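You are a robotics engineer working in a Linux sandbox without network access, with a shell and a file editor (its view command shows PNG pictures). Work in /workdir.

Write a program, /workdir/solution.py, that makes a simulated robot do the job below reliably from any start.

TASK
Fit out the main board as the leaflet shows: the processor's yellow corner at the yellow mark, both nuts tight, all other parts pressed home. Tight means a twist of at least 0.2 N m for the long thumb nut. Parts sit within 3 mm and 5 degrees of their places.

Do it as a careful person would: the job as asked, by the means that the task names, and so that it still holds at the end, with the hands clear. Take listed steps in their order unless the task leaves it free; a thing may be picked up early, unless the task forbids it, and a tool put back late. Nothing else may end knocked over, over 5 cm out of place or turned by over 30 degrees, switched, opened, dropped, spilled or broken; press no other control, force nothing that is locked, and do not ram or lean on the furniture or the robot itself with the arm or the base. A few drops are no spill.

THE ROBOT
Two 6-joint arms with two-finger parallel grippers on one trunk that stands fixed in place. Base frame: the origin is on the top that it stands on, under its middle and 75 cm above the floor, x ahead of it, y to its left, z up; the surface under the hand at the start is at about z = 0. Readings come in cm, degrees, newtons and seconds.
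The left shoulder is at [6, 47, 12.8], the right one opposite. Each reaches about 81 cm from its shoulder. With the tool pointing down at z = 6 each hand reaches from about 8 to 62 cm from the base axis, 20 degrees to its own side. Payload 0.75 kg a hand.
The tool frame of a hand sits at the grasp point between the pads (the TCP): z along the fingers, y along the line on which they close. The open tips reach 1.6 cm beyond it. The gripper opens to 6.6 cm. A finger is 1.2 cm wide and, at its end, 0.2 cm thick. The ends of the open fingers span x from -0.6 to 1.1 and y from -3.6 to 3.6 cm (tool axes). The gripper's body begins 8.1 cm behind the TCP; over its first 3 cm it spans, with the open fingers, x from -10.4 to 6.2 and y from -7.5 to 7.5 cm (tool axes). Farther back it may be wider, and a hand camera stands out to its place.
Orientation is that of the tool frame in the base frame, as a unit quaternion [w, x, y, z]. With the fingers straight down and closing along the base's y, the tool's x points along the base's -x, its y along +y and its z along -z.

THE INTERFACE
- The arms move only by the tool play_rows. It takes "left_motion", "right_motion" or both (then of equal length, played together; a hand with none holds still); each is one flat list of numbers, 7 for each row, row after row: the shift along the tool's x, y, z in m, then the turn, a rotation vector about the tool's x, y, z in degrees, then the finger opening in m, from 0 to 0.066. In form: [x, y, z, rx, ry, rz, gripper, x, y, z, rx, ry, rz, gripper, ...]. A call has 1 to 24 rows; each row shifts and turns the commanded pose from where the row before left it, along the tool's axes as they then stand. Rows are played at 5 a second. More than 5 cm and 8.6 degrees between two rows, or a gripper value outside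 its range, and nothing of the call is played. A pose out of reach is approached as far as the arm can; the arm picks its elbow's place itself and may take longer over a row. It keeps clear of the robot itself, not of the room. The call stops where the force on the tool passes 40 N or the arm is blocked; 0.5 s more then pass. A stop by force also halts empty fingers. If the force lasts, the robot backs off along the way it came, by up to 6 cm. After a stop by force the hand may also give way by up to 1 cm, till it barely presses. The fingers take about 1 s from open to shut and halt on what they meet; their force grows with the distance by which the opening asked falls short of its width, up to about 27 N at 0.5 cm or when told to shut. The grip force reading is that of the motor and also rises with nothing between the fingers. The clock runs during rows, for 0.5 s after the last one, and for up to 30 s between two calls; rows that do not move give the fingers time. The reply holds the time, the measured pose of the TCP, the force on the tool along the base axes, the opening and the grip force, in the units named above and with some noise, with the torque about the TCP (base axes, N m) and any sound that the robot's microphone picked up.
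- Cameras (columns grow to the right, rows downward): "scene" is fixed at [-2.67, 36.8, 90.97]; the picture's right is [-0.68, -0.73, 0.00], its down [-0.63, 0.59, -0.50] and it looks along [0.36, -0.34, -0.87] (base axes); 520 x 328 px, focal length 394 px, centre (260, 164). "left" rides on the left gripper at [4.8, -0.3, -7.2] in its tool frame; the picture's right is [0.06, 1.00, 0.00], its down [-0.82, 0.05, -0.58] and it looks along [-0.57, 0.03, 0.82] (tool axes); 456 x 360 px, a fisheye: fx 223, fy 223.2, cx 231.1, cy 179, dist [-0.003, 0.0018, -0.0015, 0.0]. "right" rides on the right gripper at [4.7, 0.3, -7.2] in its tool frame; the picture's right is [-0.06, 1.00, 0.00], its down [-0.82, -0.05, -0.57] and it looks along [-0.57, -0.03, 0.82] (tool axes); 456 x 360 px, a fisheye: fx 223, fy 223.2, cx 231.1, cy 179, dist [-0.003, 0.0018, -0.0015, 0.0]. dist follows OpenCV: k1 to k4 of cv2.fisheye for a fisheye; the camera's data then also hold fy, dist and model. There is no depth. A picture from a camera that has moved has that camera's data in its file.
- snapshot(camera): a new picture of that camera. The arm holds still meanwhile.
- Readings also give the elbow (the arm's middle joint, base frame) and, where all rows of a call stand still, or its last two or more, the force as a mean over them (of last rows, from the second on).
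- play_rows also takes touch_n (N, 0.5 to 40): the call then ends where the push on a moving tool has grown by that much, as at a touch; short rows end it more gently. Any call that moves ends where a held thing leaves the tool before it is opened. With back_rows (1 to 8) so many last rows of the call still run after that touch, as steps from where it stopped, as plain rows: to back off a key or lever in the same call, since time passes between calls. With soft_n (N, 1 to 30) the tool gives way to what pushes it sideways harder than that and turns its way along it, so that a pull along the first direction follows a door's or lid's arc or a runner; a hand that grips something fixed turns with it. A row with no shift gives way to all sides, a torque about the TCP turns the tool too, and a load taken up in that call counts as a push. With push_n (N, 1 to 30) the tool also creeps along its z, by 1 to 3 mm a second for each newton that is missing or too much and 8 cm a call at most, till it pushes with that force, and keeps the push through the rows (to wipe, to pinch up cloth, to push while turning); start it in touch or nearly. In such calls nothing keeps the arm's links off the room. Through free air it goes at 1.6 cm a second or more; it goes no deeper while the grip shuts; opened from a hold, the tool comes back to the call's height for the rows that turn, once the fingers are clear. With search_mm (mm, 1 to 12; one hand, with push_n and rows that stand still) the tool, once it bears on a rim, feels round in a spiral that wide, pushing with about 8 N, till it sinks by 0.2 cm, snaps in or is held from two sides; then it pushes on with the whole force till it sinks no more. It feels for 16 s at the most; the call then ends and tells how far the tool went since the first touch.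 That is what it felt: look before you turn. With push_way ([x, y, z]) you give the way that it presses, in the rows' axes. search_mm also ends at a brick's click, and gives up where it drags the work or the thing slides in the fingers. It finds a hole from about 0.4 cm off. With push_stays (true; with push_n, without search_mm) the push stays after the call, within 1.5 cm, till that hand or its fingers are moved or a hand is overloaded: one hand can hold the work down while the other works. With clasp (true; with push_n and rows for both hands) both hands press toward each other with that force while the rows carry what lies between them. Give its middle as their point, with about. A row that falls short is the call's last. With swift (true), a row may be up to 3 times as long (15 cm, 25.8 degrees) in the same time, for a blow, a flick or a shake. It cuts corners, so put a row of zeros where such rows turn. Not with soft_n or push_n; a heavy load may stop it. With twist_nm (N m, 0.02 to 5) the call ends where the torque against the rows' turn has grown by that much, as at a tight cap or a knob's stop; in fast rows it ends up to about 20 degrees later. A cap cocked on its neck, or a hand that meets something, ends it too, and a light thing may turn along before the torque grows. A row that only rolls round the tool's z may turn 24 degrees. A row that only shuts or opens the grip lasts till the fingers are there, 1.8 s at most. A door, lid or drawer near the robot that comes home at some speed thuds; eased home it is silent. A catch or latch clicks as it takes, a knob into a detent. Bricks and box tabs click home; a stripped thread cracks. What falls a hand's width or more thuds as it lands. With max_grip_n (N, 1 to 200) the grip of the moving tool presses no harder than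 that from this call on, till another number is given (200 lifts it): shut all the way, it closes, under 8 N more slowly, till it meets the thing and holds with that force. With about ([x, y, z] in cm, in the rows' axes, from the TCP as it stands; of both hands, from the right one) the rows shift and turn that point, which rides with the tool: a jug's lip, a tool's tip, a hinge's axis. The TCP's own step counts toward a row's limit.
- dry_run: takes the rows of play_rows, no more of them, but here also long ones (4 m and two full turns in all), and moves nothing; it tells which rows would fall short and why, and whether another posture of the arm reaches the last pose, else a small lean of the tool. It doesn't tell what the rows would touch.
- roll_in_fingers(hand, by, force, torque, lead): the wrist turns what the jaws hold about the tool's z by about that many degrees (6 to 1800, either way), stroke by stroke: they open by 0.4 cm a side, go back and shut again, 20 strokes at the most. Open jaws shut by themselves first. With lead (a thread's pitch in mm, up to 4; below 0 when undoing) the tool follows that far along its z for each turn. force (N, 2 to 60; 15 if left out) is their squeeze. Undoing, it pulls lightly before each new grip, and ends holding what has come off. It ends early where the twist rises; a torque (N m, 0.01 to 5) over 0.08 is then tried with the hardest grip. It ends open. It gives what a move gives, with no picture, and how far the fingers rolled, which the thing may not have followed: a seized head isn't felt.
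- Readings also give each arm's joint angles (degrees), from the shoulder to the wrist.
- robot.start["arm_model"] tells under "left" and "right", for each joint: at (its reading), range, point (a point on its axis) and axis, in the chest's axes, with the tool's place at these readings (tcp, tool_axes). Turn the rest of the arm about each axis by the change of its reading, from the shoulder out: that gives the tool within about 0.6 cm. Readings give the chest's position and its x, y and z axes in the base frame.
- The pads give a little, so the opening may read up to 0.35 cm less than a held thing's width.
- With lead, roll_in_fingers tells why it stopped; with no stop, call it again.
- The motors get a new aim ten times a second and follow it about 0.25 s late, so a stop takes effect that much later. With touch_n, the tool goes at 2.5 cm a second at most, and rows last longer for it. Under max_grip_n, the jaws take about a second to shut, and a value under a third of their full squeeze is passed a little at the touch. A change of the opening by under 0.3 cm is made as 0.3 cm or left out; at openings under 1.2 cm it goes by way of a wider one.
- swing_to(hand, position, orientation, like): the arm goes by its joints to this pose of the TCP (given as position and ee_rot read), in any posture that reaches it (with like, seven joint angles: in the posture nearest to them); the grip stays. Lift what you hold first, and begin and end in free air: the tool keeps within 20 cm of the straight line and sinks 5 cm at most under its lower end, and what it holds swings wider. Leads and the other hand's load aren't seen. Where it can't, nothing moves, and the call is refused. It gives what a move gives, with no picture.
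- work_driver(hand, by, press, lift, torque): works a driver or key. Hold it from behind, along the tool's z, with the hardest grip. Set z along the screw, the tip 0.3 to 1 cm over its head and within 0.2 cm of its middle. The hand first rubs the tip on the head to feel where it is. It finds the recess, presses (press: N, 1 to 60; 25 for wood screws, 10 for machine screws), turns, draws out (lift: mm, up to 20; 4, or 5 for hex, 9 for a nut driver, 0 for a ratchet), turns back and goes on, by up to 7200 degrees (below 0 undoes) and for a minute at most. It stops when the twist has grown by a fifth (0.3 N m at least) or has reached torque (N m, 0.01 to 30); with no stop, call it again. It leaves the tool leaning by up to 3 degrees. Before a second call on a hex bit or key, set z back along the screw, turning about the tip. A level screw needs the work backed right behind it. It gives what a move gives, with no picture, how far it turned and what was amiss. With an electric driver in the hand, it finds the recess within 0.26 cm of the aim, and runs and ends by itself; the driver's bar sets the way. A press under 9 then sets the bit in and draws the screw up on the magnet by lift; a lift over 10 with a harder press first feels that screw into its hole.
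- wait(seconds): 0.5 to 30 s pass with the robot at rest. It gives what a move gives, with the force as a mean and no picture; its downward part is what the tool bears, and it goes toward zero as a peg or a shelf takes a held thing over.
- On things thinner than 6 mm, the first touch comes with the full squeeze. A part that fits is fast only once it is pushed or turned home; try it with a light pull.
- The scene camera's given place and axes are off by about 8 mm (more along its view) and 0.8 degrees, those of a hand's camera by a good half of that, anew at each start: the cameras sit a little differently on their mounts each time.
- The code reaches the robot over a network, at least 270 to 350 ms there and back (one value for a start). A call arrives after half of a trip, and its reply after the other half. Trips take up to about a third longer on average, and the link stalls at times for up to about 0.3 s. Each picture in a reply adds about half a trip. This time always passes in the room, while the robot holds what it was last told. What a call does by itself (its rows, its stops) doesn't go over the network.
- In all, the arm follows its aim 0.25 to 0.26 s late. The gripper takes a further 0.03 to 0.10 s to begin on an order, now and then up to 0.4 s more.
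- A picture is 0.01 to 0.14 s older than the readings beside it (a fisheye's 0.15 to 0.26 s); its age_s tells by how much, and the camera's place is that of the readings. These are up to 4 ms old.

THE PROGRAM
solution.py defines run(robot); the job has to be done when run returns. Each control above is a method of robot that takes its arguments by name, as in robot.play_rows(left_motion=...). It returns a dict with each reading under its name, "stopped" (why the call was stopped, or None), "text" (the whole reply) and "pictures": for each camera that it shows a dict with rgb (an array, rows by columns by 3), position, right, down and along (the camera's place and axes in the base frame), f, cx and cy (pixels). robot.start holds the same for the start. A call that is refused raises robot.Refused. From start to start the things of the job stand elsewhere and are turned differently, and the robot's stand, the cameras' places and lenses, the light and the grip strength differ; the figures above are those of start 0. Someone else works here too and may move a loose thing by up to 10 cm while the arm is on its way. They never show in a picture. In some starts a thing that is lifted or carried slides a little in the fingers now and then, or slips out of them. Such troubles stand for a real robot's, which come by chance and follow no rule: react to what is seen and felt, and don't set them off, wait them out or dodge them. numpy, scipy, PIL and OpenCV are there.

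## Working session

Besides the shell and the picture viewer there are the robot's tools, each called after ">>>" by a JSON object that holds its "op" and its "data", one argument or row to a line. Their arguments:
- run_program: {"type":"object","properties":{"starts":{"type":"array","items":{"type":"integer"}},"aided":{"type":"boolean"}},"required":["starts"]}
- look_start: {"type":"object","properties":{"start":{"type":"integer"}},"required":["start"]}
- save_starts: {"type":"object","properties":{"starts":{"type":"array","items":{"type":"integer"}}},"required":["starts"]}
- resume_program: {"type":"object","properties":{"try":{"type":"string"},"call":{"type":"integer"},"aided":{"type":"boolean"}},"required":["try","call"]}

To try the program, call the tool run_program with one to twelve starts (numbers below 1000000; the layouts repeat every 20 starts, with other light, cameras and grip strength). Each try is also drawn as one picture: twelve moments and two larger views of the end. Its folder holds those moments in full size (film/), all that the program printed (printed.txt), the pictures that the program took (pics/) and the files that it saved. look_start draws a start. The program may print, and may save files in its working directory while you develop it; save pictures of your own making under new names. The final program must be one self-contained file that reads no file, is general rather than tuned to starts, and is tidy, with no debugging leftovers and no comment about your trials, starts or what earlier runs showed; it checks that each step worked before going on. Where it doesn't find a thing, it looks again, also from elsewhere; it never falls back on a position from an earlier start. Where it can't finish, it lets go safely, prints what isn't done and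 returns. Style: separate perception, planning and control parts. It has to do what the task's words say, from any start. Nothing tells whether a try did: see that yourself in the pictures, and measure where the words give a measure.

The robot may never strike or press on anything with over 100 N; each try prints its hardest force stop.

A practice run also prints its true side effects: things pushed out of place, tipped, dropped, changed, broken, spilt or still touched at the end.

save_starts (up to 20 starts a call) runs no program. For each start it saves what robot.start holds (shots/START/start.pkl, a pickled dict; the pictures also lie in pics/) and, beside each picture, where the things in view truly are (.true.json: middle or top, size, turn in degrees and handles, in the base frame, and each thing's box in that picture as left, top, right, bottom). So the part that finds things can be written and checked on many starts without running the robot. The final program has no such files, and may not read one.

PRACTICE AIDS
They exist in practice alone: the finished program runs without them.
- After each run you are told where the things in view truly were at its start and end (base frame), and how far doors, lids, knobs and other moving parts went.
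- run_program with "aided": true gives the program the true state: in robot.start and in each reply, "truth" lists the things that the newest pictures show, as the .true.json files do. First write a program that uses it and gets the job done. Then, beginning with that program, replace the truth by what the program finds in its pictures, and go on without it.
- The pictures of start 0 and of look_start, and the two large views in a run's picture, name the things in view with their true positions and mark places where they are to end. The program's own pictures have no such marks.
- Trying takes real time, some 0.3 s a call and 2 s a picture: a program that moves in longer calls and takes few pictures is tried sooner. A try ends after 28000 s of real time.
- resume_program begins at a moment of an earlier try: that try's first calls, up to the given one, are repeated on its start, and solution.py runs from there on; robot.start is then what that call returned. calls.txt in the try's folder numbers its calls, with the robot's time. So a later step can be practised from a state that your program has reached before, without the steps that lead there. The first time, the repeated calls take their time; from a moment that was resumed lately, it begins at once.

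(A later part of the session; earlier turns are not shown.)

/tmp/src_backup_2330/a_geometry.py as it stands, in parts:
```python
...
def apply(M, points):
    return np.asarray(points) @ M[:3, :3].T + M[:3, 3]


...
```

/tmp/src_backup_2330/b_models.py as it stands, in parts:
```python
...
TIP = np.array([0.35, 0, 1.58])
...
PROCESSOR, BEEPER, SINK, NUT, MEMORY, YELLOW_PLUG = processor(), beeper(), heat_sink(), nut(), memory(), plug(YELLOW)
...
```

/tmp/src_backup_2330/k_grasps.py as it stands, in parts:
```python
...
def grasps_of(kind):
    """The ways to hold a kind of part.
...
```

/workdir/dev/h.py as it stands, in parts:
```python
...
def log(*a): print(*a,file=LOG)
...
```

View /workdir/v/a.png

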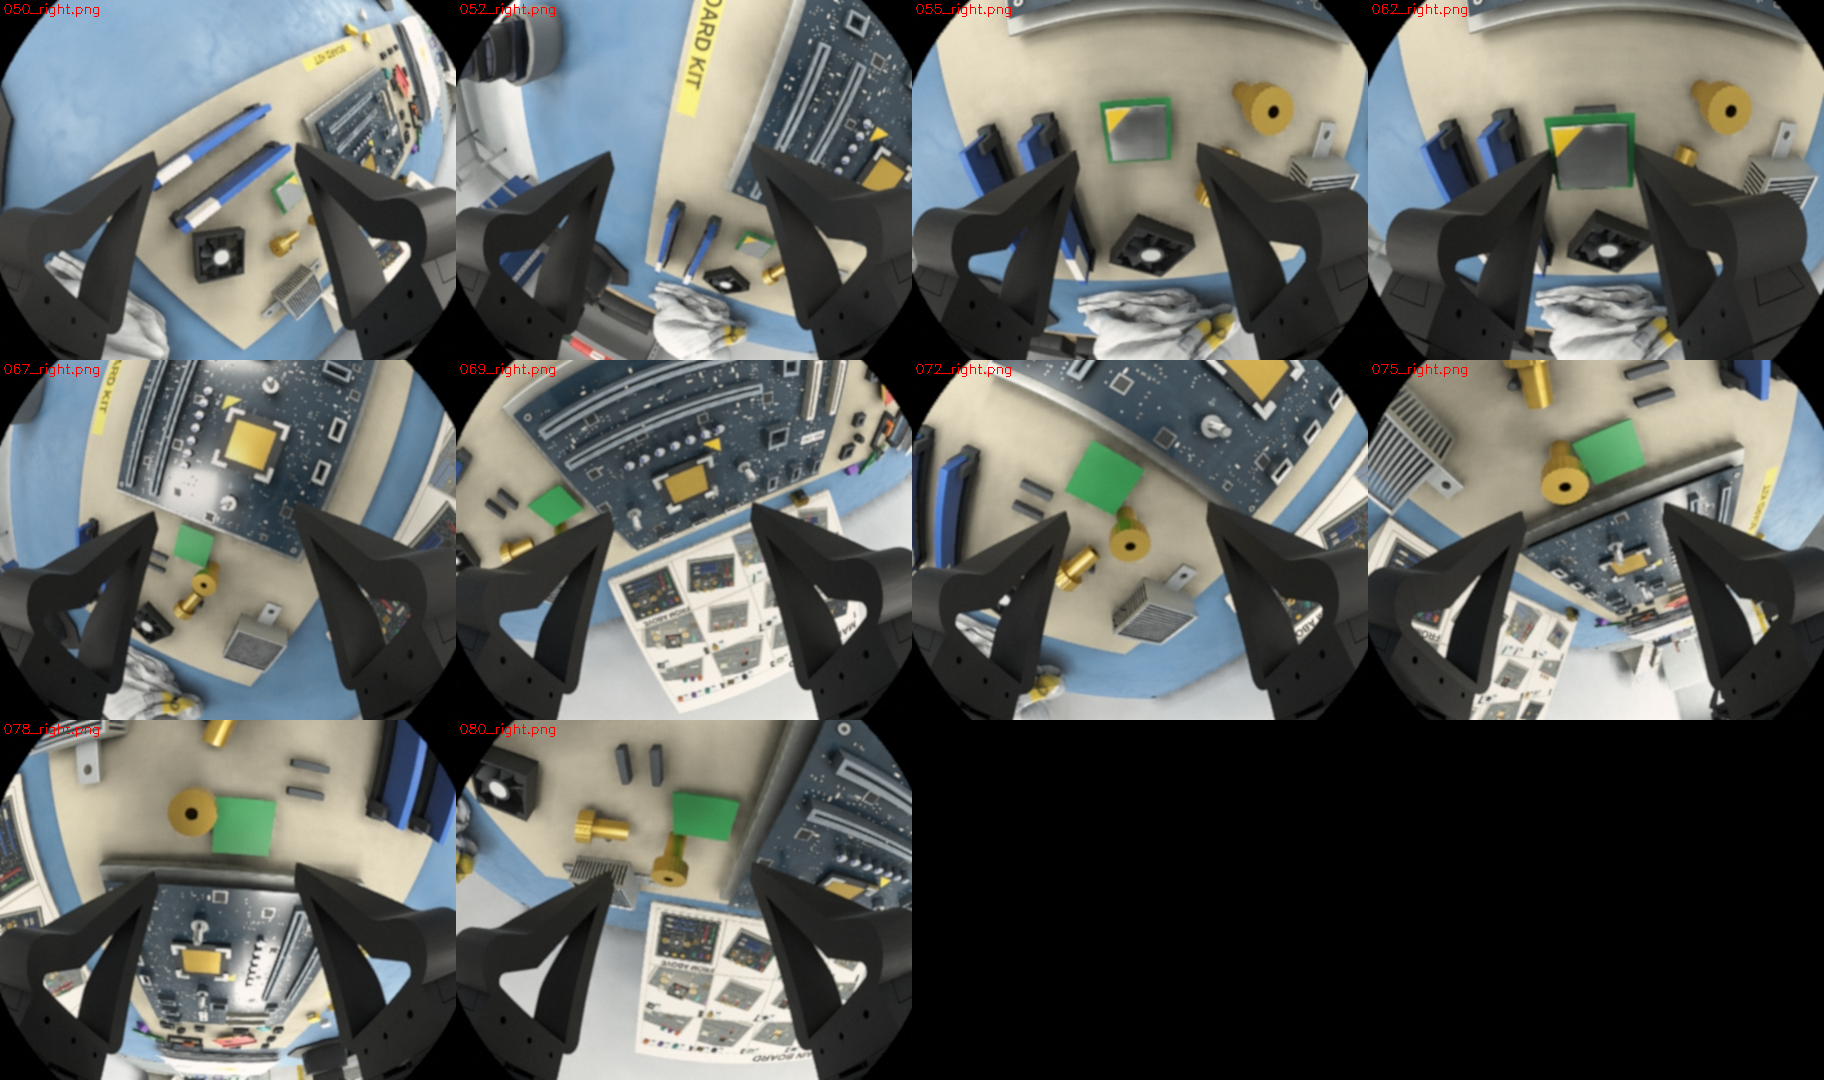

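```bash
cd /workdir/dev; cat part.py; cat full.py; cat ed.py; cat lg.sh; wc -l h.py; sed -n 1,200p h.py | cut -c1-220
```

```text
import sys; sys.path.insert(0,'/workdir/dev')
from h import *
PLAN={s:[13,14,15,16] for s in range(200)}
@guarded
def run(robot):
    W=Job(Proxy(robot)); CUR['W']=W; W.SETBACKS=6
    W.explore()
    for i in PLAN[START]: steps(W,[i])
    log('END',W.robot.n,W.robot.t,time.strftime('%H:%M:%S'),'rss %d cpu %.0f'%(resource.getrusage(0).ru_maxrss/1024,time.process_time()))
import sys; sys.path.insert(0,'/workdir/dev')
from h import *
_rec=Job.recover
def rec(W):
    if W.robot.n>1150: raise RuntimeError('too long')
    _rec(W)
Job.recover=rec
@guarded
def run(robot):
    W=Job(Proxy(robot)); CUR['W']=W; W.SETBACKS=9
    W.persist('look',lambda _:W.explore()); steps(W)
    checkpoint(W,'end')
    W.persist('clear',lambda _:W.stand_clear())
    log('END',W.robot.n,W.robot.t,time.strftime('%H:%M:%S'),'rss %d cpu %.0f'%(resource.getrusage(0).ru_maxrss/1024,time.process_time()))
def sub(f,a,b):
    f='/workdir/src/'+f if not f.startswith('/') else f
    f=f if f.endswith('.py') else f+'.py'
    s=open(f).read()
    if a not in s: print('MISSING',f,a[:70]); return
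    open(f,'w').write(s.replace(a,b))
#!/bin/bash
# usage: lg.sh RUN FROMCALL TOCALL [all]   (compact log)
f=$(ls -d /workdir/runs/$1*|head -1)/log.txt
python3 - "$f" "${2:-0}" "${3:-99999}" "$4" <<'P'
import sys,re
f,a,b,al=sys.argv[1],int(sys.argv[2]),int(sys.argv[3]),sys.argv[4]; n=0
for l in open(f):
    l=l.rstrip(); m=re.match(r'(?: > (?:locate )?|!! |   \[|   glide |   trim |STEP.* call )(\d+)',l)
    if m: n=int(m.group(1))
    if not a<=n<=b or l.startswith('CHECK') or (not al and re.match('   (trim|glide)',l)) or l.startswith('  at '): continue
    for x,y in ((r'stopped in row \d+ \(\w+ hand\): ',''),('play_rows ',''),(r"'\w+_motion': \d+(, )?",''),('located True ',''),('True sup ',''),("'",''),(r' t [\d.]+ \d\d:.*',''),(r'(?<![\d])0\.(\d)',r'.\1'),(r'-\.00?\b','0'),(r'\.00?\b(?!\d)',''),(' +',' '),('located False','noloc'),('True True','ok'),('T err','T'),(r'\{\} ',''),('wriggled to','wr>'),('wriggle from','wr<'),(' False$',''),('the part ','')):
        l=re.sub(x,y,l) if x!=r'\.00?\b(?!\d)' else re.sub(r'(?<=\d)\.0\b(?!\d)','',l).replace(' .00',' 0').replace('[.00','[0')
    print(l[:150])
P
127 h.py
"""harness: logging proxy, checkpoints"""
from st import *
import eng, traceback, resource
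LOG=open('log.txt','a',buffering=1)
def log(*a): print(*a,file=LOG)
CUR={}
class Proxy:
    def __init__(s,robot,n=0): s.r=robot; s.n=n; s.start=robot.start; s.Refused=robot.Refused; s.t=0
    def __getattr__(s,name):
        f=getattr(s.r,name)
        def g(**k):
            t0=time.time(); r=f(**k); CUR[name]=CUR.get(name,0)+time.time()-t0; s.n+=1; s.truth=r.get('truth') or getattr(s,'truth',None); s.last=r; s.t=r.get('time_s',s.t)
            o={a:(len(b)//7 if a.endswith('motion') else b) for a,b in k.items() if a!='push_way'}
            extra=[l for l in r['text'].split('\n') if l.strip() and 'joints allow' not in l and not l.startswith('stopped') and not any(l.startswith(p) for p in ('time_s','left_','right_','chest','stops so far','stopped
            if extra or r.get('stopped') or 'push_n' in k: log(f'   [{s.n}] {name} {o} {(r.get("stopped") or "").replace("the commanded pose is now the measured one","SYNC")} ',' / '.join(extra)[:400])
            return r
        return g
def checkpoint(W,name,**extra):
    r=W.robot; W.robot=None
    for a in W.arms.values(): a.robot=None; a.reply={k:v for k,v in a.reply.items() if k not in('pictures',)}
    pickle.dump((W,r.n,extra),open(f'cp_{name}.pkl','wb')); log('CHECKPOINT',name,'call',r.n)
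    W.robot=r
    for a in W.arms.values(): a.robot=r
def restore(robot,path):
    W,n,extra=pickle.load(open(path,'rb')); W.robot=Proxy(robot,n)
    for a in W.arms.values(): a.robot=W.robot
    return W,extra
def desc(m):
    T=m.site@m.grasp.poses[0]; return f"{m.action[:5]} {m.side[0]} w{m.grasp.widths[0]:.1f} t{np.degrees(np.arccos(min(1,-T[2,2]))):.0f}{'lo' if T[2,0]<-0.2 else ''} c{m.cost:.1f}"+(f" @{m.site[0,3]:.1f},{m.site[1,3]:.1f
def fmt(d): return '[%.2f %.2f %.2f | %.1f %.1f %.1f]'%(*d[:3],*np.degrees(d[3:]))
SHOTS=[]
def shot(W,view,part,label):
    SHOTS.append((overlay(view,[(part.kind.solid,part.pose)],W.scene.surroundings(part),2,part.middle(),75 if part.kind.solid.radius<4.5 else 130)[::1],label))
    ims=[cv2.resize(i,(300,300),interpolation=cv2.INTER_AREA) for i,_ in SHOTS[-1:]]; im=ims[0].copy(); cv2.putText(im,f'{W.robot.n} {label}',(3,13),0,0.45,(255,0,0),1)
    os.makedirs('shots',exist_ok=True); cv2.imwrite(f'shots/{W.robot.n:04d}.png',im[...,::-1]); SHOTS.clear()
_look=Body.look
def look2(self,side):
    v=_look(self,side); CUR['view']=v; CUR['W']=self; return v
Body.look=look2
_confirm=eng.confirm
def tr(W,part):
    T=getattr(W.robot,'truth',None)
    if not T or 'o' not in CUR: return ''
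    T=T['things'] if isinstance(T,dict) else T
    c=[t for t in T if KIND.get(NAMES.get(t['name'])) is part.kind]
    if not c: return 'T-'
    t=min(c,key=lambda t:np.linalg.norm(np.array(t['centre'])-CUR['o']-part.middle())); d=part.middle()-np.array(t['centre'])+CUR['o']
    return 'T err[%.2f %.2f %.2f] yaw %d/%.0f tilt %d/%.0f'%(*d,t['yaw'],np.degrees(np.arctan2(part.pose[1,0],part.pose[0,0])),t['tilt'],np.degrees(np.arccos(min(1,part.pose[2,2]))))
START=int(os.getcwd().split('start')[-1]) if 'start' in os.getcwd() else 0
CUR['o']=np.array([37.5,3+{4:-5,5:-5,12:-10,14:-10,17:-10,19:-10,18:10}.get(START%20,0),0])
def dump(tag,scene,part,view,**k):
    os.makedirs('data',exist_ok=True); T=getattr(CUR['W'].robot,'truth',None)
    pickle.dump(dict(view=view,poses=[p.pose for p in scene.parts],i=scene.parts.index(part),truth=T,o=CUR['o'],**k),open(f"data/{CUR['W'].robot.n:04d}_{tag}.pkl",'wb'))
def confirm2(scene,part,view):
    dump('confirm',scene,part,view); M=part.pose; r=_confirm(scene,part,view); log('  confirm',r,part.sure,'located',view.located,fmt(difference(part.pose,M)),tr(CUR['W'],part)); shot(CUR['W'],view,part,'confirm'); retur
eng.confirm=confirm=confirm2
Hold.update0=Hold.update
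def update2(self,views,bodies,tool):
    W=CUR['W']
    if self.part.kind is BEEPER and len(views)==1: log('  beeper',f'w {W.arms[self.side].width:.2f}',tr(W,self.part)); shot(W,views[-1],self.part,'held'); return True
    dump('held',W.scene,self.part,views,tool=tool,grasp=self.grasp,cov=self.covariance,hands=[(W.arms[s].width,W.tool(s)) for s in SIDES]); r=Hold.update0(self,views,bodies,tool)
    log(f'  held{len(views)} {r} m',' '.join('%.2f'%m for m in self.merits),'' if all(v.located for v in views) else 'noloc',fmt(self.change) if r else fmt(self.slip) if len(self.merits)>1 else '',f'w {W.arms[self.side].
Hold.update=update2
_glide=Body.glide
def glide2(self,side,M,*a,**k):
    _glide(self,side,M,*a,**k); log(f'   glide {self.robot.n} err',fmt(difference(self.tool(side),M)),'F',self.arms[side].reply[side+'_force'])
Body.glide=glide2

def observe(W,side,target,label,n=1,dist=13,half=2.5,taken=None):
    taken=[] if taken is None else taken; ims=[]
    for i in range(n):
        g=viewpoint(W.eyes,W.room(),side,W.arms[side].q,np.array(target,float),dist,taken,W.rng,-0.5,2.0)
        W.swing(side,g); v=W.look(side); taken.append(unit(v.pose[:3,3]-target)); snap(W,v,target,label,half)
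def snap(W,v,target,label,half=2.5):
    im=np.clip(look(v,target,half,300),0,255).astype(np.uint8); cv2.putText(im,f'{W.robot.n} {label}',(3,13),0,0.45,(255,0,0),1)
    os.makedirs('shots',exist_ok=True); cv2.imwrite(f'shots/{W.robot.n:04d}.png',im[...,::-1])

def wrap(cls,name,before=None,after=None):
    f=getattr(cls,name)
    def g(self,*a,**k):
        if before: before(self,*a,**k)
        r=f(self,*a,**k)
        if after: after(self,r,*a,**k)
        return r
    setattr(cls,name,g)
for _n in ('onward','pick','fasten','shove'): wrap(Planner,_n,None,lambda P,m,*a:(log(' >',CUR['W'].robot.n,desc(m) if m else 'NO MOVE'),CUR.update(site=m.site) if m else 0))
def _held(): W=CUR['W']; return fmt(difference(W.hold.carried(W.tool(W.hold.side)),CUR['site'])) if W.hold else ''
def _tip(A): return (apply(CUR['W'].tool(A.side),TIP)-CUR['site'][:3,3]).round(2)
wrap(Fitter,"wriggle",lambda W,s,*a:log('   wriggle from',_held()),lambda W,r,s,*a:log('   wriggled to',_held(),W.arms[W.hold.side].snapped))
wrap(Arm,'torque',None,lambda A,r:log('   torque %.2f q6 %.0f w %.2f'%(r,np.degrees(A.q[5]),A.width),tr(CUR['W'],CUR['part'])))
wrap(Arm,'bear',None,lambda A,r,g,f:log('   bore',f,'to',_held() or _tip(A),A.snapped))
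wrap(Arm,'twist',None,lambda A,r,*a,**k:log('   twist',r,'q6 %.0f'%np.degrees(A.q[5]),_tip(A),'w',A.width,A.reply[A.side+'_ft_torque'][2],tr(CUR['W'],CUR['part'])))
wrap(Body,'trim',None,lambda W,r,side,grip,goal,*a:log('   trim',W.robot.n,fmt(difference(W.tool(side)@inv(grip),goal))))
wrap(Job,'bring_home',lambda W,p,*a:CUR.update(part=p,W=W))
wrap(Body,'locate',lambda W,p:None if p.sure else log(' > locate',W.robot.n,p.place),lambda W,r,p:log('  at',p.middle().round(2),'up',p.pose[2,:3].round(2),p.sure))
wrap(Hands,'close_on',lambda W,side,*a:CUR.update(t0=W.tool(side)),lambda W,r,side,p,g:log('   closed',fmt(difference(CUR['t0'],p.pose@g.poses[0])),'then',fmt(difference(W.tool(side),CUR['t0']))))
_al=eng.align_to_fingers
def al2(view,tool,*a):
    f=_al(view,tool,*a); log('   fingers %.2f n %d'%(f.match,f.count),fmt(difference(f.pose,tool))); return f
eng.align_to_fingers=al2
wrap(Hands,'inspect',lambda W:log(' >',W.robot.n,'inspect'))
wrap(Scene,'slide',lambda S,D:log('   BOARD moved',fmt(difference(inv(D),np.eye(4)))))
_follow=Arm.follow
def follow2(A,path,*a,**k):
    q0=A.q.copy(); r=_follow(A,path,*a,**k)
    if r:
        with open('follow.pkl','ab') as f: pickle.dump((A.robot.n,A.side,q0,np.array(path[-2:]),A.aim.copy(),A.q.copy(),A.bias.copy(),A.chain.load(A.q)),f)
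    return r
Arm.follow=follow2
eng.print=lambda *a:log('!!',CUR['W'].robot.n,*a)
_fp=eng.find_parts
def fp2(scene,parts,views,rng,*a):
    if len(parts)>1: pickle.dump(views,open('views.pkl','wb'))
    _fp(scene,parts,views,rng,*a)
    if len(parts)==1: p=parts[0]; log('   find',len(views),'views',None if p.pose is None else (p.middle().round(2),p.pose[2,:3].round(2),p.sure,tr(CUR['W'],p)))
eng.find_parts=fp2
def steps(W,names=None,first=0):
    for i,(n,k,s) in enumerate(STEPS):
        if i<first or (names and i not in names): continue
        log('STEP',i,n,'call',W.robot.n,'t',W.robot.t,time.strftime('%H:%M:%S'),'rss %d cpu %.0f rows %.0f snap %.0f'%(resource.getrusage(0).ru_maxrss/1024,time.process_time(),CUR.get('play_rows',0),CUR.get('snapshot',0)
        if not W.install(n,k,s):
            log('FAILED',n); break
def guarded(f):
    def run(robot):
        try: f(robot)
        except Exception: log(traceback.format_exc())
    return run
```

```bash
cd /workdir/dev; cat t70.py | cut -c1-200; cat t58.py | cut -c1-200 | head -30; ls ../runs/033_start70* ../runs/031_start50 2>/dev/null | head -30; ls ../runs | tail -40 | tr '\n' ' '
```

```text
from t58 import *
def chain(W,i,setb=0):
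    n,k,s=STEPS[i]; part=min((p for p in W.scene.parts if p.kind is k and p.step is None),key=lambda p:(p.pose is None,not p.sure))
    P=Planner(W.eyes,W.scene,part,shift(s),W.rng,setb); m=P.fetch(part.pose); out=['at %s up %s'%(part.middle().round(1),part.pose[2,:3].round(1))]
    for _ in range(7):
        if m is None: out.append('NONE'); break
        out.append(desc(m)+' pad%s'%apply(m.grasp.poses[0],Hold.PADS).round(1))
        if m.action=='seat': break
        if m.action in('pick','hand over'): m=P.onward(m.side,m.grasp,0)
        else: m=P.fetch(m.site)
    print(i,'\n    '.join(out))
for r in sys.argv[1].split(','):
    for i in map(int,sys.argv[2].split(',')):
        try: W,v=load2(r,i)
        except Exception as e: print(r,i,e); continue
        print(r,end=' '); chain(W,i)
import os,sys; os.chdir('/tmp'); sys.path.insert(0,'/workdir/dev')
from h import *
import glob
def load2(run,cp):
    d=glob.glob(f'/workdir/runs/{run}')[0]
    W,n,x=pickle.load(open(f'{d}/cp_{cp}.pkl','rb')); CUR['W']=W; W.robot=Proxy.__new__(Proxy); W.robot.n=0
    return W,pickle.load(open(d+'/views.pkl','rb'))
if __name__=='__main__':
    W,views=load2('029_start34',0); c=np.array([4,16.2,1.9])
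    vs=best_views(views,c,4); print([ (v.located,v.gain.round(2),round(v.distance(c))) for v in vs])
    top=np.hstack([np.clip(look(v,c,4,300),0,255) for v in vs]); 
    v=vs[0]; full=np.hstack([np.clip(v.rgb,0,255),np.clip(v.rgb*v.gain,0,255),np.zeros((360,288,3))])
    save(np.vstack([top,full]),'a')
    print([(n[:6],p.pose is not None,bool(p.sure)) for (n,_,_),p in zip(STEPS,W.scene.parts)])
../runs/031_start50:
calls.txt
cp_0.pkl
cp_1.pkl
cp_10.pkl
cp_11.pkl
cp_12.pkl
cp_13.pkl
cp_14.pkl
cp_15.pkl
cp_16.pkl
cp_2.pkl
cp_3.pkl
cp_4.pkl
cp_5.pkl
cp_6.pkl
cp_7.pkl
cp_8.pkl
cp_9.pkl
cp_end.pkl
data
film
film.png
follow.pkl
log.txt
pics
printed.txt
shots
solution.py
views.pkl
031_start46 031_start49 031_start50 031_start52 031_start53 031_start54 031_start56 031_start57 031_start58 031_start59 032_start49 032_start50 032_start52 032_start54 032_start56 032_start59 033_start61 033_start62 033_start63 033_start65 033_start67 033_start68 033_start69 033_start71 033_start72 033_start75 033_start76 033_start79 034_start200 034_start204 034_start206 034_start209 034_start210 034_start212 034_start213 034_start214 034_start216 034_start217 034_start218 034_start219 
```

```bash
cd /workdir/dev; bash lg.sh 031_start50 40 100 all | head -50; echo ------; bash lg.sh 033_start65 40 85 all | head -50; echo; grep -l "left the\|leaves the\|no longer" ../runs/03[13]*/log.txt | head -30
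```

```text
STEP 0 processor call 42
 > 42 pick r w3.8 t2 c1.9
 confirm ok [-.01 .02 -.01 | .9 .0 -.1] T[.03 -.01 -.05] yaw -90/0 tilt 0/2
 glide 45 err [-.11 .08 .07 | -.1 .2 -.1] F [.8, 2.2, 5.2]
 glide 46 err [.05 .05 -.01 | -.1 .2 -.2] F [1.5, 1.3, 4.2]
 glide 47 err [.03 -.01 .08 | .1 .1 -.1] F [2.5, 1.8, 5.5]
 closed [.03 -.01 .08 | .1 .1 -.1] then [.01 .02 -.04 | 0 -.2 0]
 glide 49 err [.07 .05 -.02 | .0 -.1 .2] F [-.3, .5, -9.1]
 held1 True m 1.37 1.45 noloc [.01 .15 .01 | .0 .3 .3] w 3.36 T[-.05 .03 -.01] yaw -91/-0 tilt 1/1
 > 50 seat r w3.8 t0 c.7
!! 51 processor: has left the fingers
 > locate 52 [ 2.151 -4.415 3. ]
 find 2 views (array([ 1.98, -4.51, 3.75]), array([-.03, .02, 1. ]), np.True_, T[.08 -.01 -.05] yaw -90/-1 tilt 5/2)
 > 56 pick r w3.8 t2 c2.4
 BOARD moved [.17 .02 0 | .0 .0 .1]
 confirm ok [-.01 0 .02 | -.1 .6 .3] T[.07 0 -.03] yaw -90/-0 tilt 5/3
 glide 60 err [-.09 .05 -.07 | -.4 .0 .1] F [2.8, 3.8, 5.7]
 glide 61 err [.13 -.01 .07 | .2 .1 -.2] F [19.3, 26, -.5]
 glide 62 err [.06 -.05 -.18 | .2 .2 -.1] F [11, 15.1, 2.5]
!! 64 processor: the fingers did not meet as they should
 glide 65 err [.03 .02 .03 | .0 -.1 .2] F [2.8, 3.3, -6.2]
 > locate 65 [ 1.973 -4.503 3.767]
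 BOARD moved [-.04 -.11 0 | .0 .0 -.4]
 find 2 views (array([ 1.83, -4.55, 3.79]), array([-.07, .01, 1. ]), np.True_, T[.03 -.05 -.01] yaw -89/1 tilt 5/4)
 > 69 pick r w3.8 t11 c2.4
 BOARD moved [-.13 .03 0 | .0 .0 .4]
 confirm ok [0 0 .01 | .3 -.2 -.1] T[.03 -.05 .01] yaw -89/1 tilt 5/4
 glide 72 err [-.04 .02 -.12 | .1 .0 .1] F [-2.7, -4.4, 2.6]
 glide 73 err [-.08 -.03 .09 | -.1 .1 .4] F [3, 3.7, 4]
 glide 74 err [.05 0 .18 | .2 -.2 -.1] F [1.3, 3.5, 6.1]
 glide 75 err [.05 .03 -.01 | .2 -.2 -.1] F [-5.2, -6.7, 1.7]
!! 77 processor: the fingers did not meet as they should
 glide 78 err [.02 -.04 .02 | .1 -.1 .3] F [.8, 1.8, -8.6]
 > locate 78 [ 1.827 -4.547 3.806]
 BOARD moved [.06 .10 0 | .0 .0 .0]
 find 2 views (array([ 1.7 , -4.57, 3.72]), array([-.01, .03, 1. ]), np.True_, T[0 .03 -.08] yaw -88/92 tilt 5/2)
 > 82 pick r w3.8 t2 c2.7
 confirm ok [-.01 -.01 .08 | -5.5 1.4 -89.7] T[0 .02 0] yaw -88/2 tilt 5/5
 > 84 pick r w3.8 t5 c3.7
 confirm ok [.01 0 -.02 | -.2 -1.4 .1] T[0 .02 -.02] yaw -88/2 tilt 5/4
 glide 87 err [.11 0 .20 | .1 .1 .1] F [20.2, 28, 1.9]
 glide 88 err [.02 -.01 .10 | .0 -.3 .2] F [19.1, 26.1, 1.1]
 glide 89 err [-.07 -.09 -.32 | -.1 -.1 .2] F [8.7, 13.1, 8.4]
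 closed [-.07 -.09 -.32 | -.1 -.1 .2] then [.16 -.09 -.03 | .0 0 -.2]
 glide 91 err [-.02 -.05 -.20 | .0 0 .3] F [-16.2, -23.8, -5.4]
 held1 True m 1.15 1.20 [.07 .03 .02 | .5 -.6 0] w 3.68 T[.14 .04 -.07] yaw -88/3 tilt 5/4
 > 92 seat r w3.8 t1 c1.2
 held1 True m 1.20 1.19 [.02 .03 -.03 | .3 .2 .1] w 3.68 T[.08 .01 -.08] yaw -91/-0 tilt 2/0
 glide 95 err [.08 .04 .09 | .1 .1 -.2] F [.8, -.2, 3.6]
 glide 96 err [.02 .03 .14 | .1 .1 -.1] F [18.4, 24.2, -.3]
------
STEP 0 processor call 42
 > 42 pick r w3.8 t2 c1.6
 confirm ok [-.01 .03 .02 | .7 .3 -.3] T[.03 -.04 -.06] yaw -90/-0 tilt 0/1
 glide 45 err [-.03 0 .01 | -.2 .0 0] F [2.1, 1.4, 4.8]
 glide 46 err [.04 .15 -.01 | -.1 .2 -.2] F [1, 1.8, 4.7]
 glide 47 err [.01 .03 -.02 | .0 .1 -.2] F [1.9, 2.2, 4.2]
 closed [.01 .03 -.02 | .0 .1 -.2] then [.01 -.06 -.05 | .0 -.2 .1]
 glide 49 err [-.05 -.01 -.01 | -.1 -.1 .0] F [-.6, -.3, -8.1]
!! 49 processor: has left the fingers
 > locate 50 [ -3.895 -19.612 3. ]
 BOARD moved [.01 -.11 0 | .0 .0 -.1]
 find 2 views (array([ -3.73, -19.55, 1.82]), array([-.02, -.01, 1. ]), np.True_, T[.07 -.05 -.08] yaw -90/0 tilt 0/1)
 > 54 pick r w3.8 t1 c1.7
 confirm ok [.01 .01 0 | .9 -.9 -.1] T[.08 -.04 -.08] yaw -90/0 tilt 0/0
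 glide 57 err [.11 .04 .07 | -.4 .1 .1] F [2.3, 2.2, 5.2]
 glide 58 err [.04 .02 -.07 | 0 -.2 -.2] F [1, 1.4, 4.2]
 glide 59 err [-.06 .08 .03 | 0 .2 -.2] F [1.3, 1.3, 5.8]
 closed [-.06 .08 .03 | 0 .2 -.2] then [-.01 -.02 -.11 | .3 0 .1]
 glide 61 err [-.04 .04 -.06 | -.2 .3 .1] F [.0, -.1, -8.3]
 BOARD moved [-.04 .16 0 | .0 .0 .3]
 held1 True m 1.47 [-.06 .03 -.08 | -.1 -1 -.1] w 3.67 T[.03 -.08 -.06] yaw -90/-0 tilt 1/1
 > 62 seat r w3.8 t1 c1.1
 held1 True m 1.25 1.41 [.09 -.01 -.12 | -.8 .5 -.2] w 3.67 T[-.02 -.04 0] yaw -89/1 tilt 1/1
 glide 65 err [.15 .13 .26 | .2 -.2 .3] F [-.9, -1.2, 3.5]
 glide 66 err [.03 -.06 -.01 | -.1 -.2 .4] F [3.5, 4.3, 3.4]
 trim 67 [.04 .03 .53 | .3 -.2 .3]
 trim 68 [-.01 -.04 .53 | .0 -.1 .3]
 glide 69 err [.05 .03 .19 | .3 -.2 .3] F [-4.5, -5.5, 1.5]
 glide 71 err [-.02 0 .09 | .2 -.1 .1] F [.6, -.2, -6.8]
 confirm ok [-.09 -.04 -.51 | .1 -.3 -.7] T[.02 0 -.03] yaw -90/-0 tilt 0/1
STEP 1 beeper call 72
 > 72 pick l w1.4 t32 c3.9
 confirm ok noloc [0 -.01 0 | 3.7 -.7 -.6] T[.18 -.09 .01] yaw -15/-65 tilt 90/90
 glide 77 err [.01 0 0 | -.1 .2 .3] F [-10.6, 10.3, .7]
 glide 78 err [.11 -.04 -.05 | .1 -.2 .3] F [1.9, -1.3, 4.7]
 glide 79 err [.08 -.05 .12 | .1 -.3 .1] F [1, -1.9, 6.7]
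 glide 80 err [.09 -.05 .13 | .1 -.2 -.4] F [7.3, -7.7, 2.1]
 closed [.09 -.05 .13 | .1 -.2 -.4] then [-.05 .19 -.22 | -.1 .3 .2]
 glide 82 err [-.03 .12 -.12 | .0 -.1 .3] F [.8, -.4, -8.3]
 beeper w 1.29 T[.01 .03 -.24] yaw 79/-52 tilt 90/90
 > 83 inspect
 fingers .83 n 102 [-.06 .04 -.02 | 0 -.1 -.2]
 held2 True m 1.11 1.14 [.13 .01 -.14 | -.3 .6 .0] w 1.29 T[-.01 .11 -.05] yaw 71/69 tilt 108/108

../runs/031_start44/log.txt
../runs/031_start49/log.txt
../runs/031_start50/log.txt
../runs/031_start52/log.txt
../runs/031_start54/log.txt
../runs/031_start57/log.txt
../runs/031_start58/log.txt
../runs/031_start59/log.txt
../runs/033_start62/log.txt
../runs/033_start65/log.txt
```

```bash
cd /workdir/dev; cat > t80.py <<'EOF'
import glob,re,collections,numpy as np
D=collections.defaultdict(list)
for f in sorted(glob.glob('/workdir/runs/03[0-3]*/log.txt')):
    step=None;w=None;first=False
    for l in open(f):
        m=re.match(r'STEP (\d+)',l)
        if m: step=int(m.group(1))
        m=re.match(r' > \d+ (pick|hand) +\w w([\d.]+)',l)
        if m: w=float(m.group(2)); first=True
        m=re.search(r'(held\d|beeper).* w ([\d.]+)',l)
        if m and first:
            D[(step if step in(0,1,2,9,12) else {3:3,4:3,5:3,6:6,7:6,8:6,10:10,11:10,13:13,14:13,15:15,16:15}[step],w)].append((float(m.group(2)),f.split('/')[-2])); first=False
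for k in sorted(D):
    v=np.array([x for x,_ in D[k]]); print(k,len(v),np.percentile(v,[0,10,50,90,100]).round(2))
print(sorted(D[(0,3.8)])[:8])
EOF
python3 t80.py; cat > t81.py <<'EOF'
from t58 import *
g=grasps_of(PROCESSOR)
for M,w,c in zip(g.poses,g.widths,g.costs):
    if M[2,2]<-0.96 and M[0,1]>0.9: print(apply(M,TIP).round(2),M[:3,2].round(2),round(c,2))
EOF
python3 t81.py
```

```text
(0, 3.8) 26 [3.36 3.67 3.68 3.7  3.7 ]
(1, 1.4) 36 [1.24 1.25 1.27 1.28 1.29]
(2, 2.4) 31 [2.27 2.3  2.31 2.32 2.33]
(3, 1.3) 9 [1.28 1.28 1.3  1.31 1.33]
(3, 2.2) 91 [2.06 2.07 2.08 2.09 2.11]
(3, 2.3) 9 [2.17 2.18 2.18 2.2  2.21]
(6, 1.1) 13 [1.08 1.09 1.58 1.6  1.6 ]
(6, 1.7) 90 [1.57 1.57 1.58 1.6  1.6 ]
(6, 3.0) 14 [2.96 2.97 2.99 3.   3.  ]
(9, 6.0) 24 [5.92 5.92 5.95 5.98 5.98]
(10, 1.4) 4 [1.25 1.26 1.27 1.32 1.34]
(10, 2.4) 80 [1.25 2.2  2.23 2.38 2.38]
(12, 5.4) 25 [5.26 5.27 5.28 5.29 5.29]
(13, 0.7) 65 [0.57 0.57 0.58 0.59 0.6 ]
(15, 0.8) 102 [0.66 0.67 1.66 4.73 5.33]
(15, 1.8) 53 [0.66 0.68 1.68 1.7  1.73]
(15, 4.8) 9 [4.68 4.71 4.73 4.75 4.76]
(15, 5.4) 11 [0.68 0.68 5.31 5.32 5.33]
[(3.36, '031_start50'), (3.66, '033_start67'), (3.67, '031_start44'), (3.67, '031_start52'), (3.67, '031_start53'), (3.67, '031_start53'), (3.67, '031_start54'), (3.67, '031_start59')]
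[0.  0.  0.1] [ 0.  0. -1.] 1.25
[ 0.    0.   -0.15] [ 0.  0. -1.] 0.83
[ 0.    0.   -0.45] [ 0.  0. -1.] 0.83
[ 0.   0.  -0.8] [ 0.  0. -1.] 0.83
[0.  0.  0.1] [ 0.    0.26 -0.97] 1.39
[ 0.    0.06 -0.14] [ 0.    0.26 -0.97] 0.96
[ 0.    0.14 -0.43] [ 0.    0.26 -0.97] 0.96
[ 0.    0.23 -0.77] [ 0.    0.26 -0.97] 1.04
[0.  0.  0.1] [ 0.   -0.26 -0.97] 1.39
[ 0.   -0.06 -0.14] [ 0.   -0.26 -0.97] 0.96
[ 0.   -0.14 -0.43] [ 0.   -0.26 -0.97] 0.96
[ 0.   -0.23 -0.77] [ 0.   -0.26 -0.97] 1.04
```

```bash
cd /workdir/dev; cat > t82.py <<'EOF'
import glob,re,collections,numpy as np
T=collections.defaultdict(list);C=collections.defaultdict(list);S=collections.defaultdict(collections.Counter)
for f in sorted(glob.glob('/workdir/runs/03[13]*/log.txt')):
    prev=None
    for l in open(f):
        m=re.match(r'STEP (\d+).* call (\d+) t ([\d.]+)',l) or re.match(r'(END) (\d+) ([\d.]+)',l)
        if m:
            if prev: T[prev[0]].append(float(m.group(3))-prev[2]); C[prev[0]].append(int(m.group(2))-prev[1])
            prev=(int(m.group(1)),int(m.group(2)),float(m.group(3))) if m.group(1)!='END' else None
        m=re.match(r'!! \d+ [^:]*: (.*)',l)
        if m and prev and '033' in f: S[prev[0]][m.group(1)[:32]]+=1
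for k in sorted(T): print(k,np.percentile(T[k],[50,90,100]).round(),np.percentile(C[k],[50,90,100]).round(),dict(S[k]))
EOF
python3 t82.py; for r in 61 62 63 65 67 68 69 71 72 75 76 79; do echo "== $r"; awk '/^STEP 12/{p=1} /^STEP 13/{p=0} p' ../runs/033_start$r/log.txt | grep -E "held|bore|wriggled|confirm|!!" | tail -n +3 | cut -c1-130 | head -7; done
```

```text
0 [ 59. 103. 314.] [ 19.  41. 134.] {'the part has left the fingers': 1}
1 [108. 135. 214.] [39. 52. 89.] {}
2 [ 72. 139. 211.] [27. 51. 70.] {'the part is not where it should ': 5}
3 [ 82. 124. 156.] [36. 56. 72.] {'the part is not where it should ': 2}
4 [ 76.  92. 130.] [34. 43. 62.] {'the part did not go into its soc': 1}
5 [ 71.  83. 126.] [34. 40. 59.] {'the part did not go into its soc': 1}
6 [ 98. 131. 296.] [ 44.  58. 133.] {'the part is not where it should ': 1}
7 [ 80. 104. 125.] [36. 47. 61.] {'the part is not where it should ': 1}
8 [ 90. 122. 145.] [39. 52. 64.] {'the part is not where it should ': 2}
9 [49. 72. 93.] [23. 34. 42.] {'the fingers did not meet the par': 2}
10 [264. 298. 389.] [ 78. 100. 145.] {'the part is not where it should ': 1, 'the part did not go into its soc': 1}
11 [263. 311. 406.] [ 76.  99. 145.] {'the part is not where it should ': 3, 'the arm was stopped on its way': 1}
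12 [49. 79. 91.] [21. 33. 41.] {'the part is not where it should ': 1}
13 [ 87. 159. 199.] [38. 67. 82.] {'the part did not go into its soc': 4}
14 [ 62. 168. 233.] [ 28.  72. 106.] {'the part did not go into its soc': 3}
15 [123. 159. 200.] [55. 68. 85.] {'the arm was stopped on its way': 1, 'the part has left the fingers': 1, 'there is no way to its seat': 1, 'the fingers did not meet the par': 1}
16 [143. 228. 820.] [ 61.  95. 372.] {'the part did not go into its soc': 4}
== 61
  held1 True m 1.01 1.02  [0.01 0.03 -0.00 | -0.0 -0.4 0.0] w 5.28 T err[0.09 -0.01 0.01] yaw 180/-0 tilt 0/0
   wriggled to [0.02 -0.13 0.15 | -0.2 0.1 -0.1] False
   bore 11 to [0.06 -0.09 0.15 | 0.1 0.0 0.1] False
   bore 17 to [0.07 -0.10 0.15 | 0.0 -0.0 -0.1] False
   bore 23 to [0.06 -0.10 0.01 | -0.2 0.1 -0.2] True
== 62
  held1 True m 1.10 1.12  [0.03 0.02 -0.01 | 0.1 -0.4 0.0] w 5.28 T err[0.07 -0.04 -0.08] yaw 0/0 tilt 0/1
   wriggled to [0.05 -0.01 0.09 | -0.1 0.1 -0.4] False
   bore 11 to [0.11 0.03 0.11 | 0.2 -0.2 -0.4] False
   bore 17 to [0.04 -0.03 0.13 | 0.3 -0.3 -0.3] False
   bore 23 to [0.09 0.01 -0.04 | 0.3 -0.3 -0.4] True
== 63
  held1 True m 1.17 1.16  [0.01 0.02 0.01 | 0.1 -0.5 -0.0] w 5.27 T err[0.11 -0.08 -0.04] yaw 180/-0 tilt 1/0
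   wriggled to [-0.07 -0.09 0.13 | -0.2 0.2 0.1] False
   bore 11 to [-0.08 -0.09 0.16 | 0.1 0.0 -0.0] False
   bore 17 to [-0.05 -0.09 0.04 | -0.2 0.3 0.0] True
== 65
  held1 True m 1.26 1.26  [-0.02 0.02 0.00 | 0.1 -0.6 -0.2] w 5.26 T err[0.12 0.09 0.04] yaw 90/0 tilt 1/1
   wriggled to [-0.05 -0.11 0.17 | -0.4 -0.1 -0.1] False
   bore 11 to [-0.01 -0.06 0.19 | 0.0 -0.2 0.1] False
   bore 17 to [-0.05 -0.08 0.08 | -0.3 0.2 0.1] True
== 67
  held1 True m 1.04 1.07  [0.03 0.03 0.01 | 0.1 -0.4 -0.0] w 5.29 T err[0.06 0.04 0.01] yaw 180/0 tilt 1/0
   wriggled to [0.04 0.01 0.16 | 0.1 -0.2 -0.1] False
   bore 11 to [0.06 0.04 0.17 | 0.3 -0.2 -0.2] False
   bore 17 to [0.02 0.01 0.21 | 0.4 -0.2 0.2] False
   bore 23 to [0.03 0.04 0.03 | 0.5 -0.3 0.1] True
== 68
  held1 True m 0.93 0.94  [0.01 0.01 -0.02 | 0.2 -0.0 -0.2] w 5.28 T err[0.09 0.03 -0.08] yaw 90/0 tilt 1/0
   wriggled to [0.06 -0.33 0.16 | -0.1 -0.1 0.2] False
   bore 11 to [0.11 -0.32 0.18 | 0.4 -0.4 -0.3] False
   bore 17 to [0.08 -0.06 0.50 | 0.0 -0.4 -0.1] False
   bore 23 to [0.10 -0.09 0.23 | 0.1 -0.3 -0.5] False
  held1 True m 1.01 1.06  [0.01 0.01 -0.11 | 0.4 -1.3 -0.1] w 5.28 T err[0.09 0.08 -0.12] yaw 89/-0 tilt 4/1
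   wriggled to [0.06 0.07 0.14 | 0.4 -0.2 0.1] False
== 69
  confirm True True located True [0.01 -0.00 0.00 | -0.1 -0.0 -0.0] T err[-0.02 -0.02 -0.01] yaw -21/-111 tilt 0/0
  held1 True m 1.62  [-0.02 0.06 -0.04 | -0.1 -0.5 -0.1] w 5.28 T err[0.04 0.01 0.04] yaw -21/-111 tilt 0/0
  held1 True m 1.20 1.21  [0.02 0.00 0.00 | 0.1 -0.4 -0.1] w 5.28 T err[0.08 0.04 -0.02] yaw -90/180 tilt 1/0
   wriggled to [0.07 -0.08 0.17 | -0.1 0.2 0.1] False
   bore 11 to [0.06 -0.08 0.19 | 0.1 0.1 -0.1] False
   bore 17 to [0.08 -0.06 0.05 | 0.0 0.0 -0.1] True
== 71
  held1 True m 1.17 1.17  [0.00 0.01 -0.00 | 0.1 -0.4 -0.0] w 5.29 T err[0.05 0.07 0.05] yaw 180/0 tilt 0/1
   wriggled to [0.00 -0.07 0.15 | -0.1 0.0 0.3] False
   bore 11 to [-0.02 -0.09 0.22 | -0.0 -0.1 0.2] False
   bore 17 to [0.01 -0.03 0.07 | -0.1 -0.2 0.2] True
== 72
  held1 True m 1.27 1.28  [0.04 -0.01 0.02 | -0.0 -0.1 -0.2] w 5.29 T err[0.08 0.03 0.01] yaw -90/0 tilt 1/0
   wriggled to [-0.00 -0.01 0.19 | -0.0 -0.1 0.1] False
   bore 11 to [0.03 0.03 0.23 | 0.3 -0.3 0.3] False
   bore 17 to [-0.00 0.00 0.24 | 0.3 -0.1 0.1] False
   bore 23 to [0.06 0.03 0.03 | 0.0 -0.2 0.1] True
== 75
  held1 True m 1.08 1.10  [0.02 0.00 0.00 | -0.0 -0.4 0.1] w 5.28 T err[0.13 -0.04 -0.04] yaw 90/-0 tilt 1/0
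   wriggled to [0.02 -0.00 0.08 | -0.1 0.0 0.0] False
   bore 11 to [-0.00 -0.05 0.21 | -0.0 -0.2 -0.2] False
   bore 17 to [0.05 -0.02 -0.04 | 0.2 -0.4 -0.2] True
== 76
  held1 True m 1.10 1.13  [-0.03 0.03 -0.00 | 0.2 -0.3 -0.2] w 5.28 T err[0.12 -0.04 0.03] yaw 0/-0 tilt 1/1
   wriggled to [0.01 -0.04 0.14 | -0.1 0.1 -0.3] False
   bore 11 to [-0.01 -0.04 0.15 | 0.0 -0.1 -0.0] False
   bore 17 to [-0.01 -0.06 0.05 | 0.0 0.1 -0.2] True
== 79
  held1 True m 1.22 1.23  [0.02 0.01 -0.01 | 0.0 -0.0 -0.1] w 5.29 T err[0.18 0.02 -0.09] yaw 90/1 tilt 1/0
   wriggled to [0.00 -0.09 0.14 | -0.2 -0.0 -0.1] False
   bore 11 to [0.02 -0.06 0.17 | -0.2 -0.2 -0.1] False
   bore 17 to [0.01 -0.05 0.15 | -0.2 -0.2 -0.1] False
   bore 23 to [0.02 -0.03 -0.00 | -0.2 -0.2 -0.1] True
```

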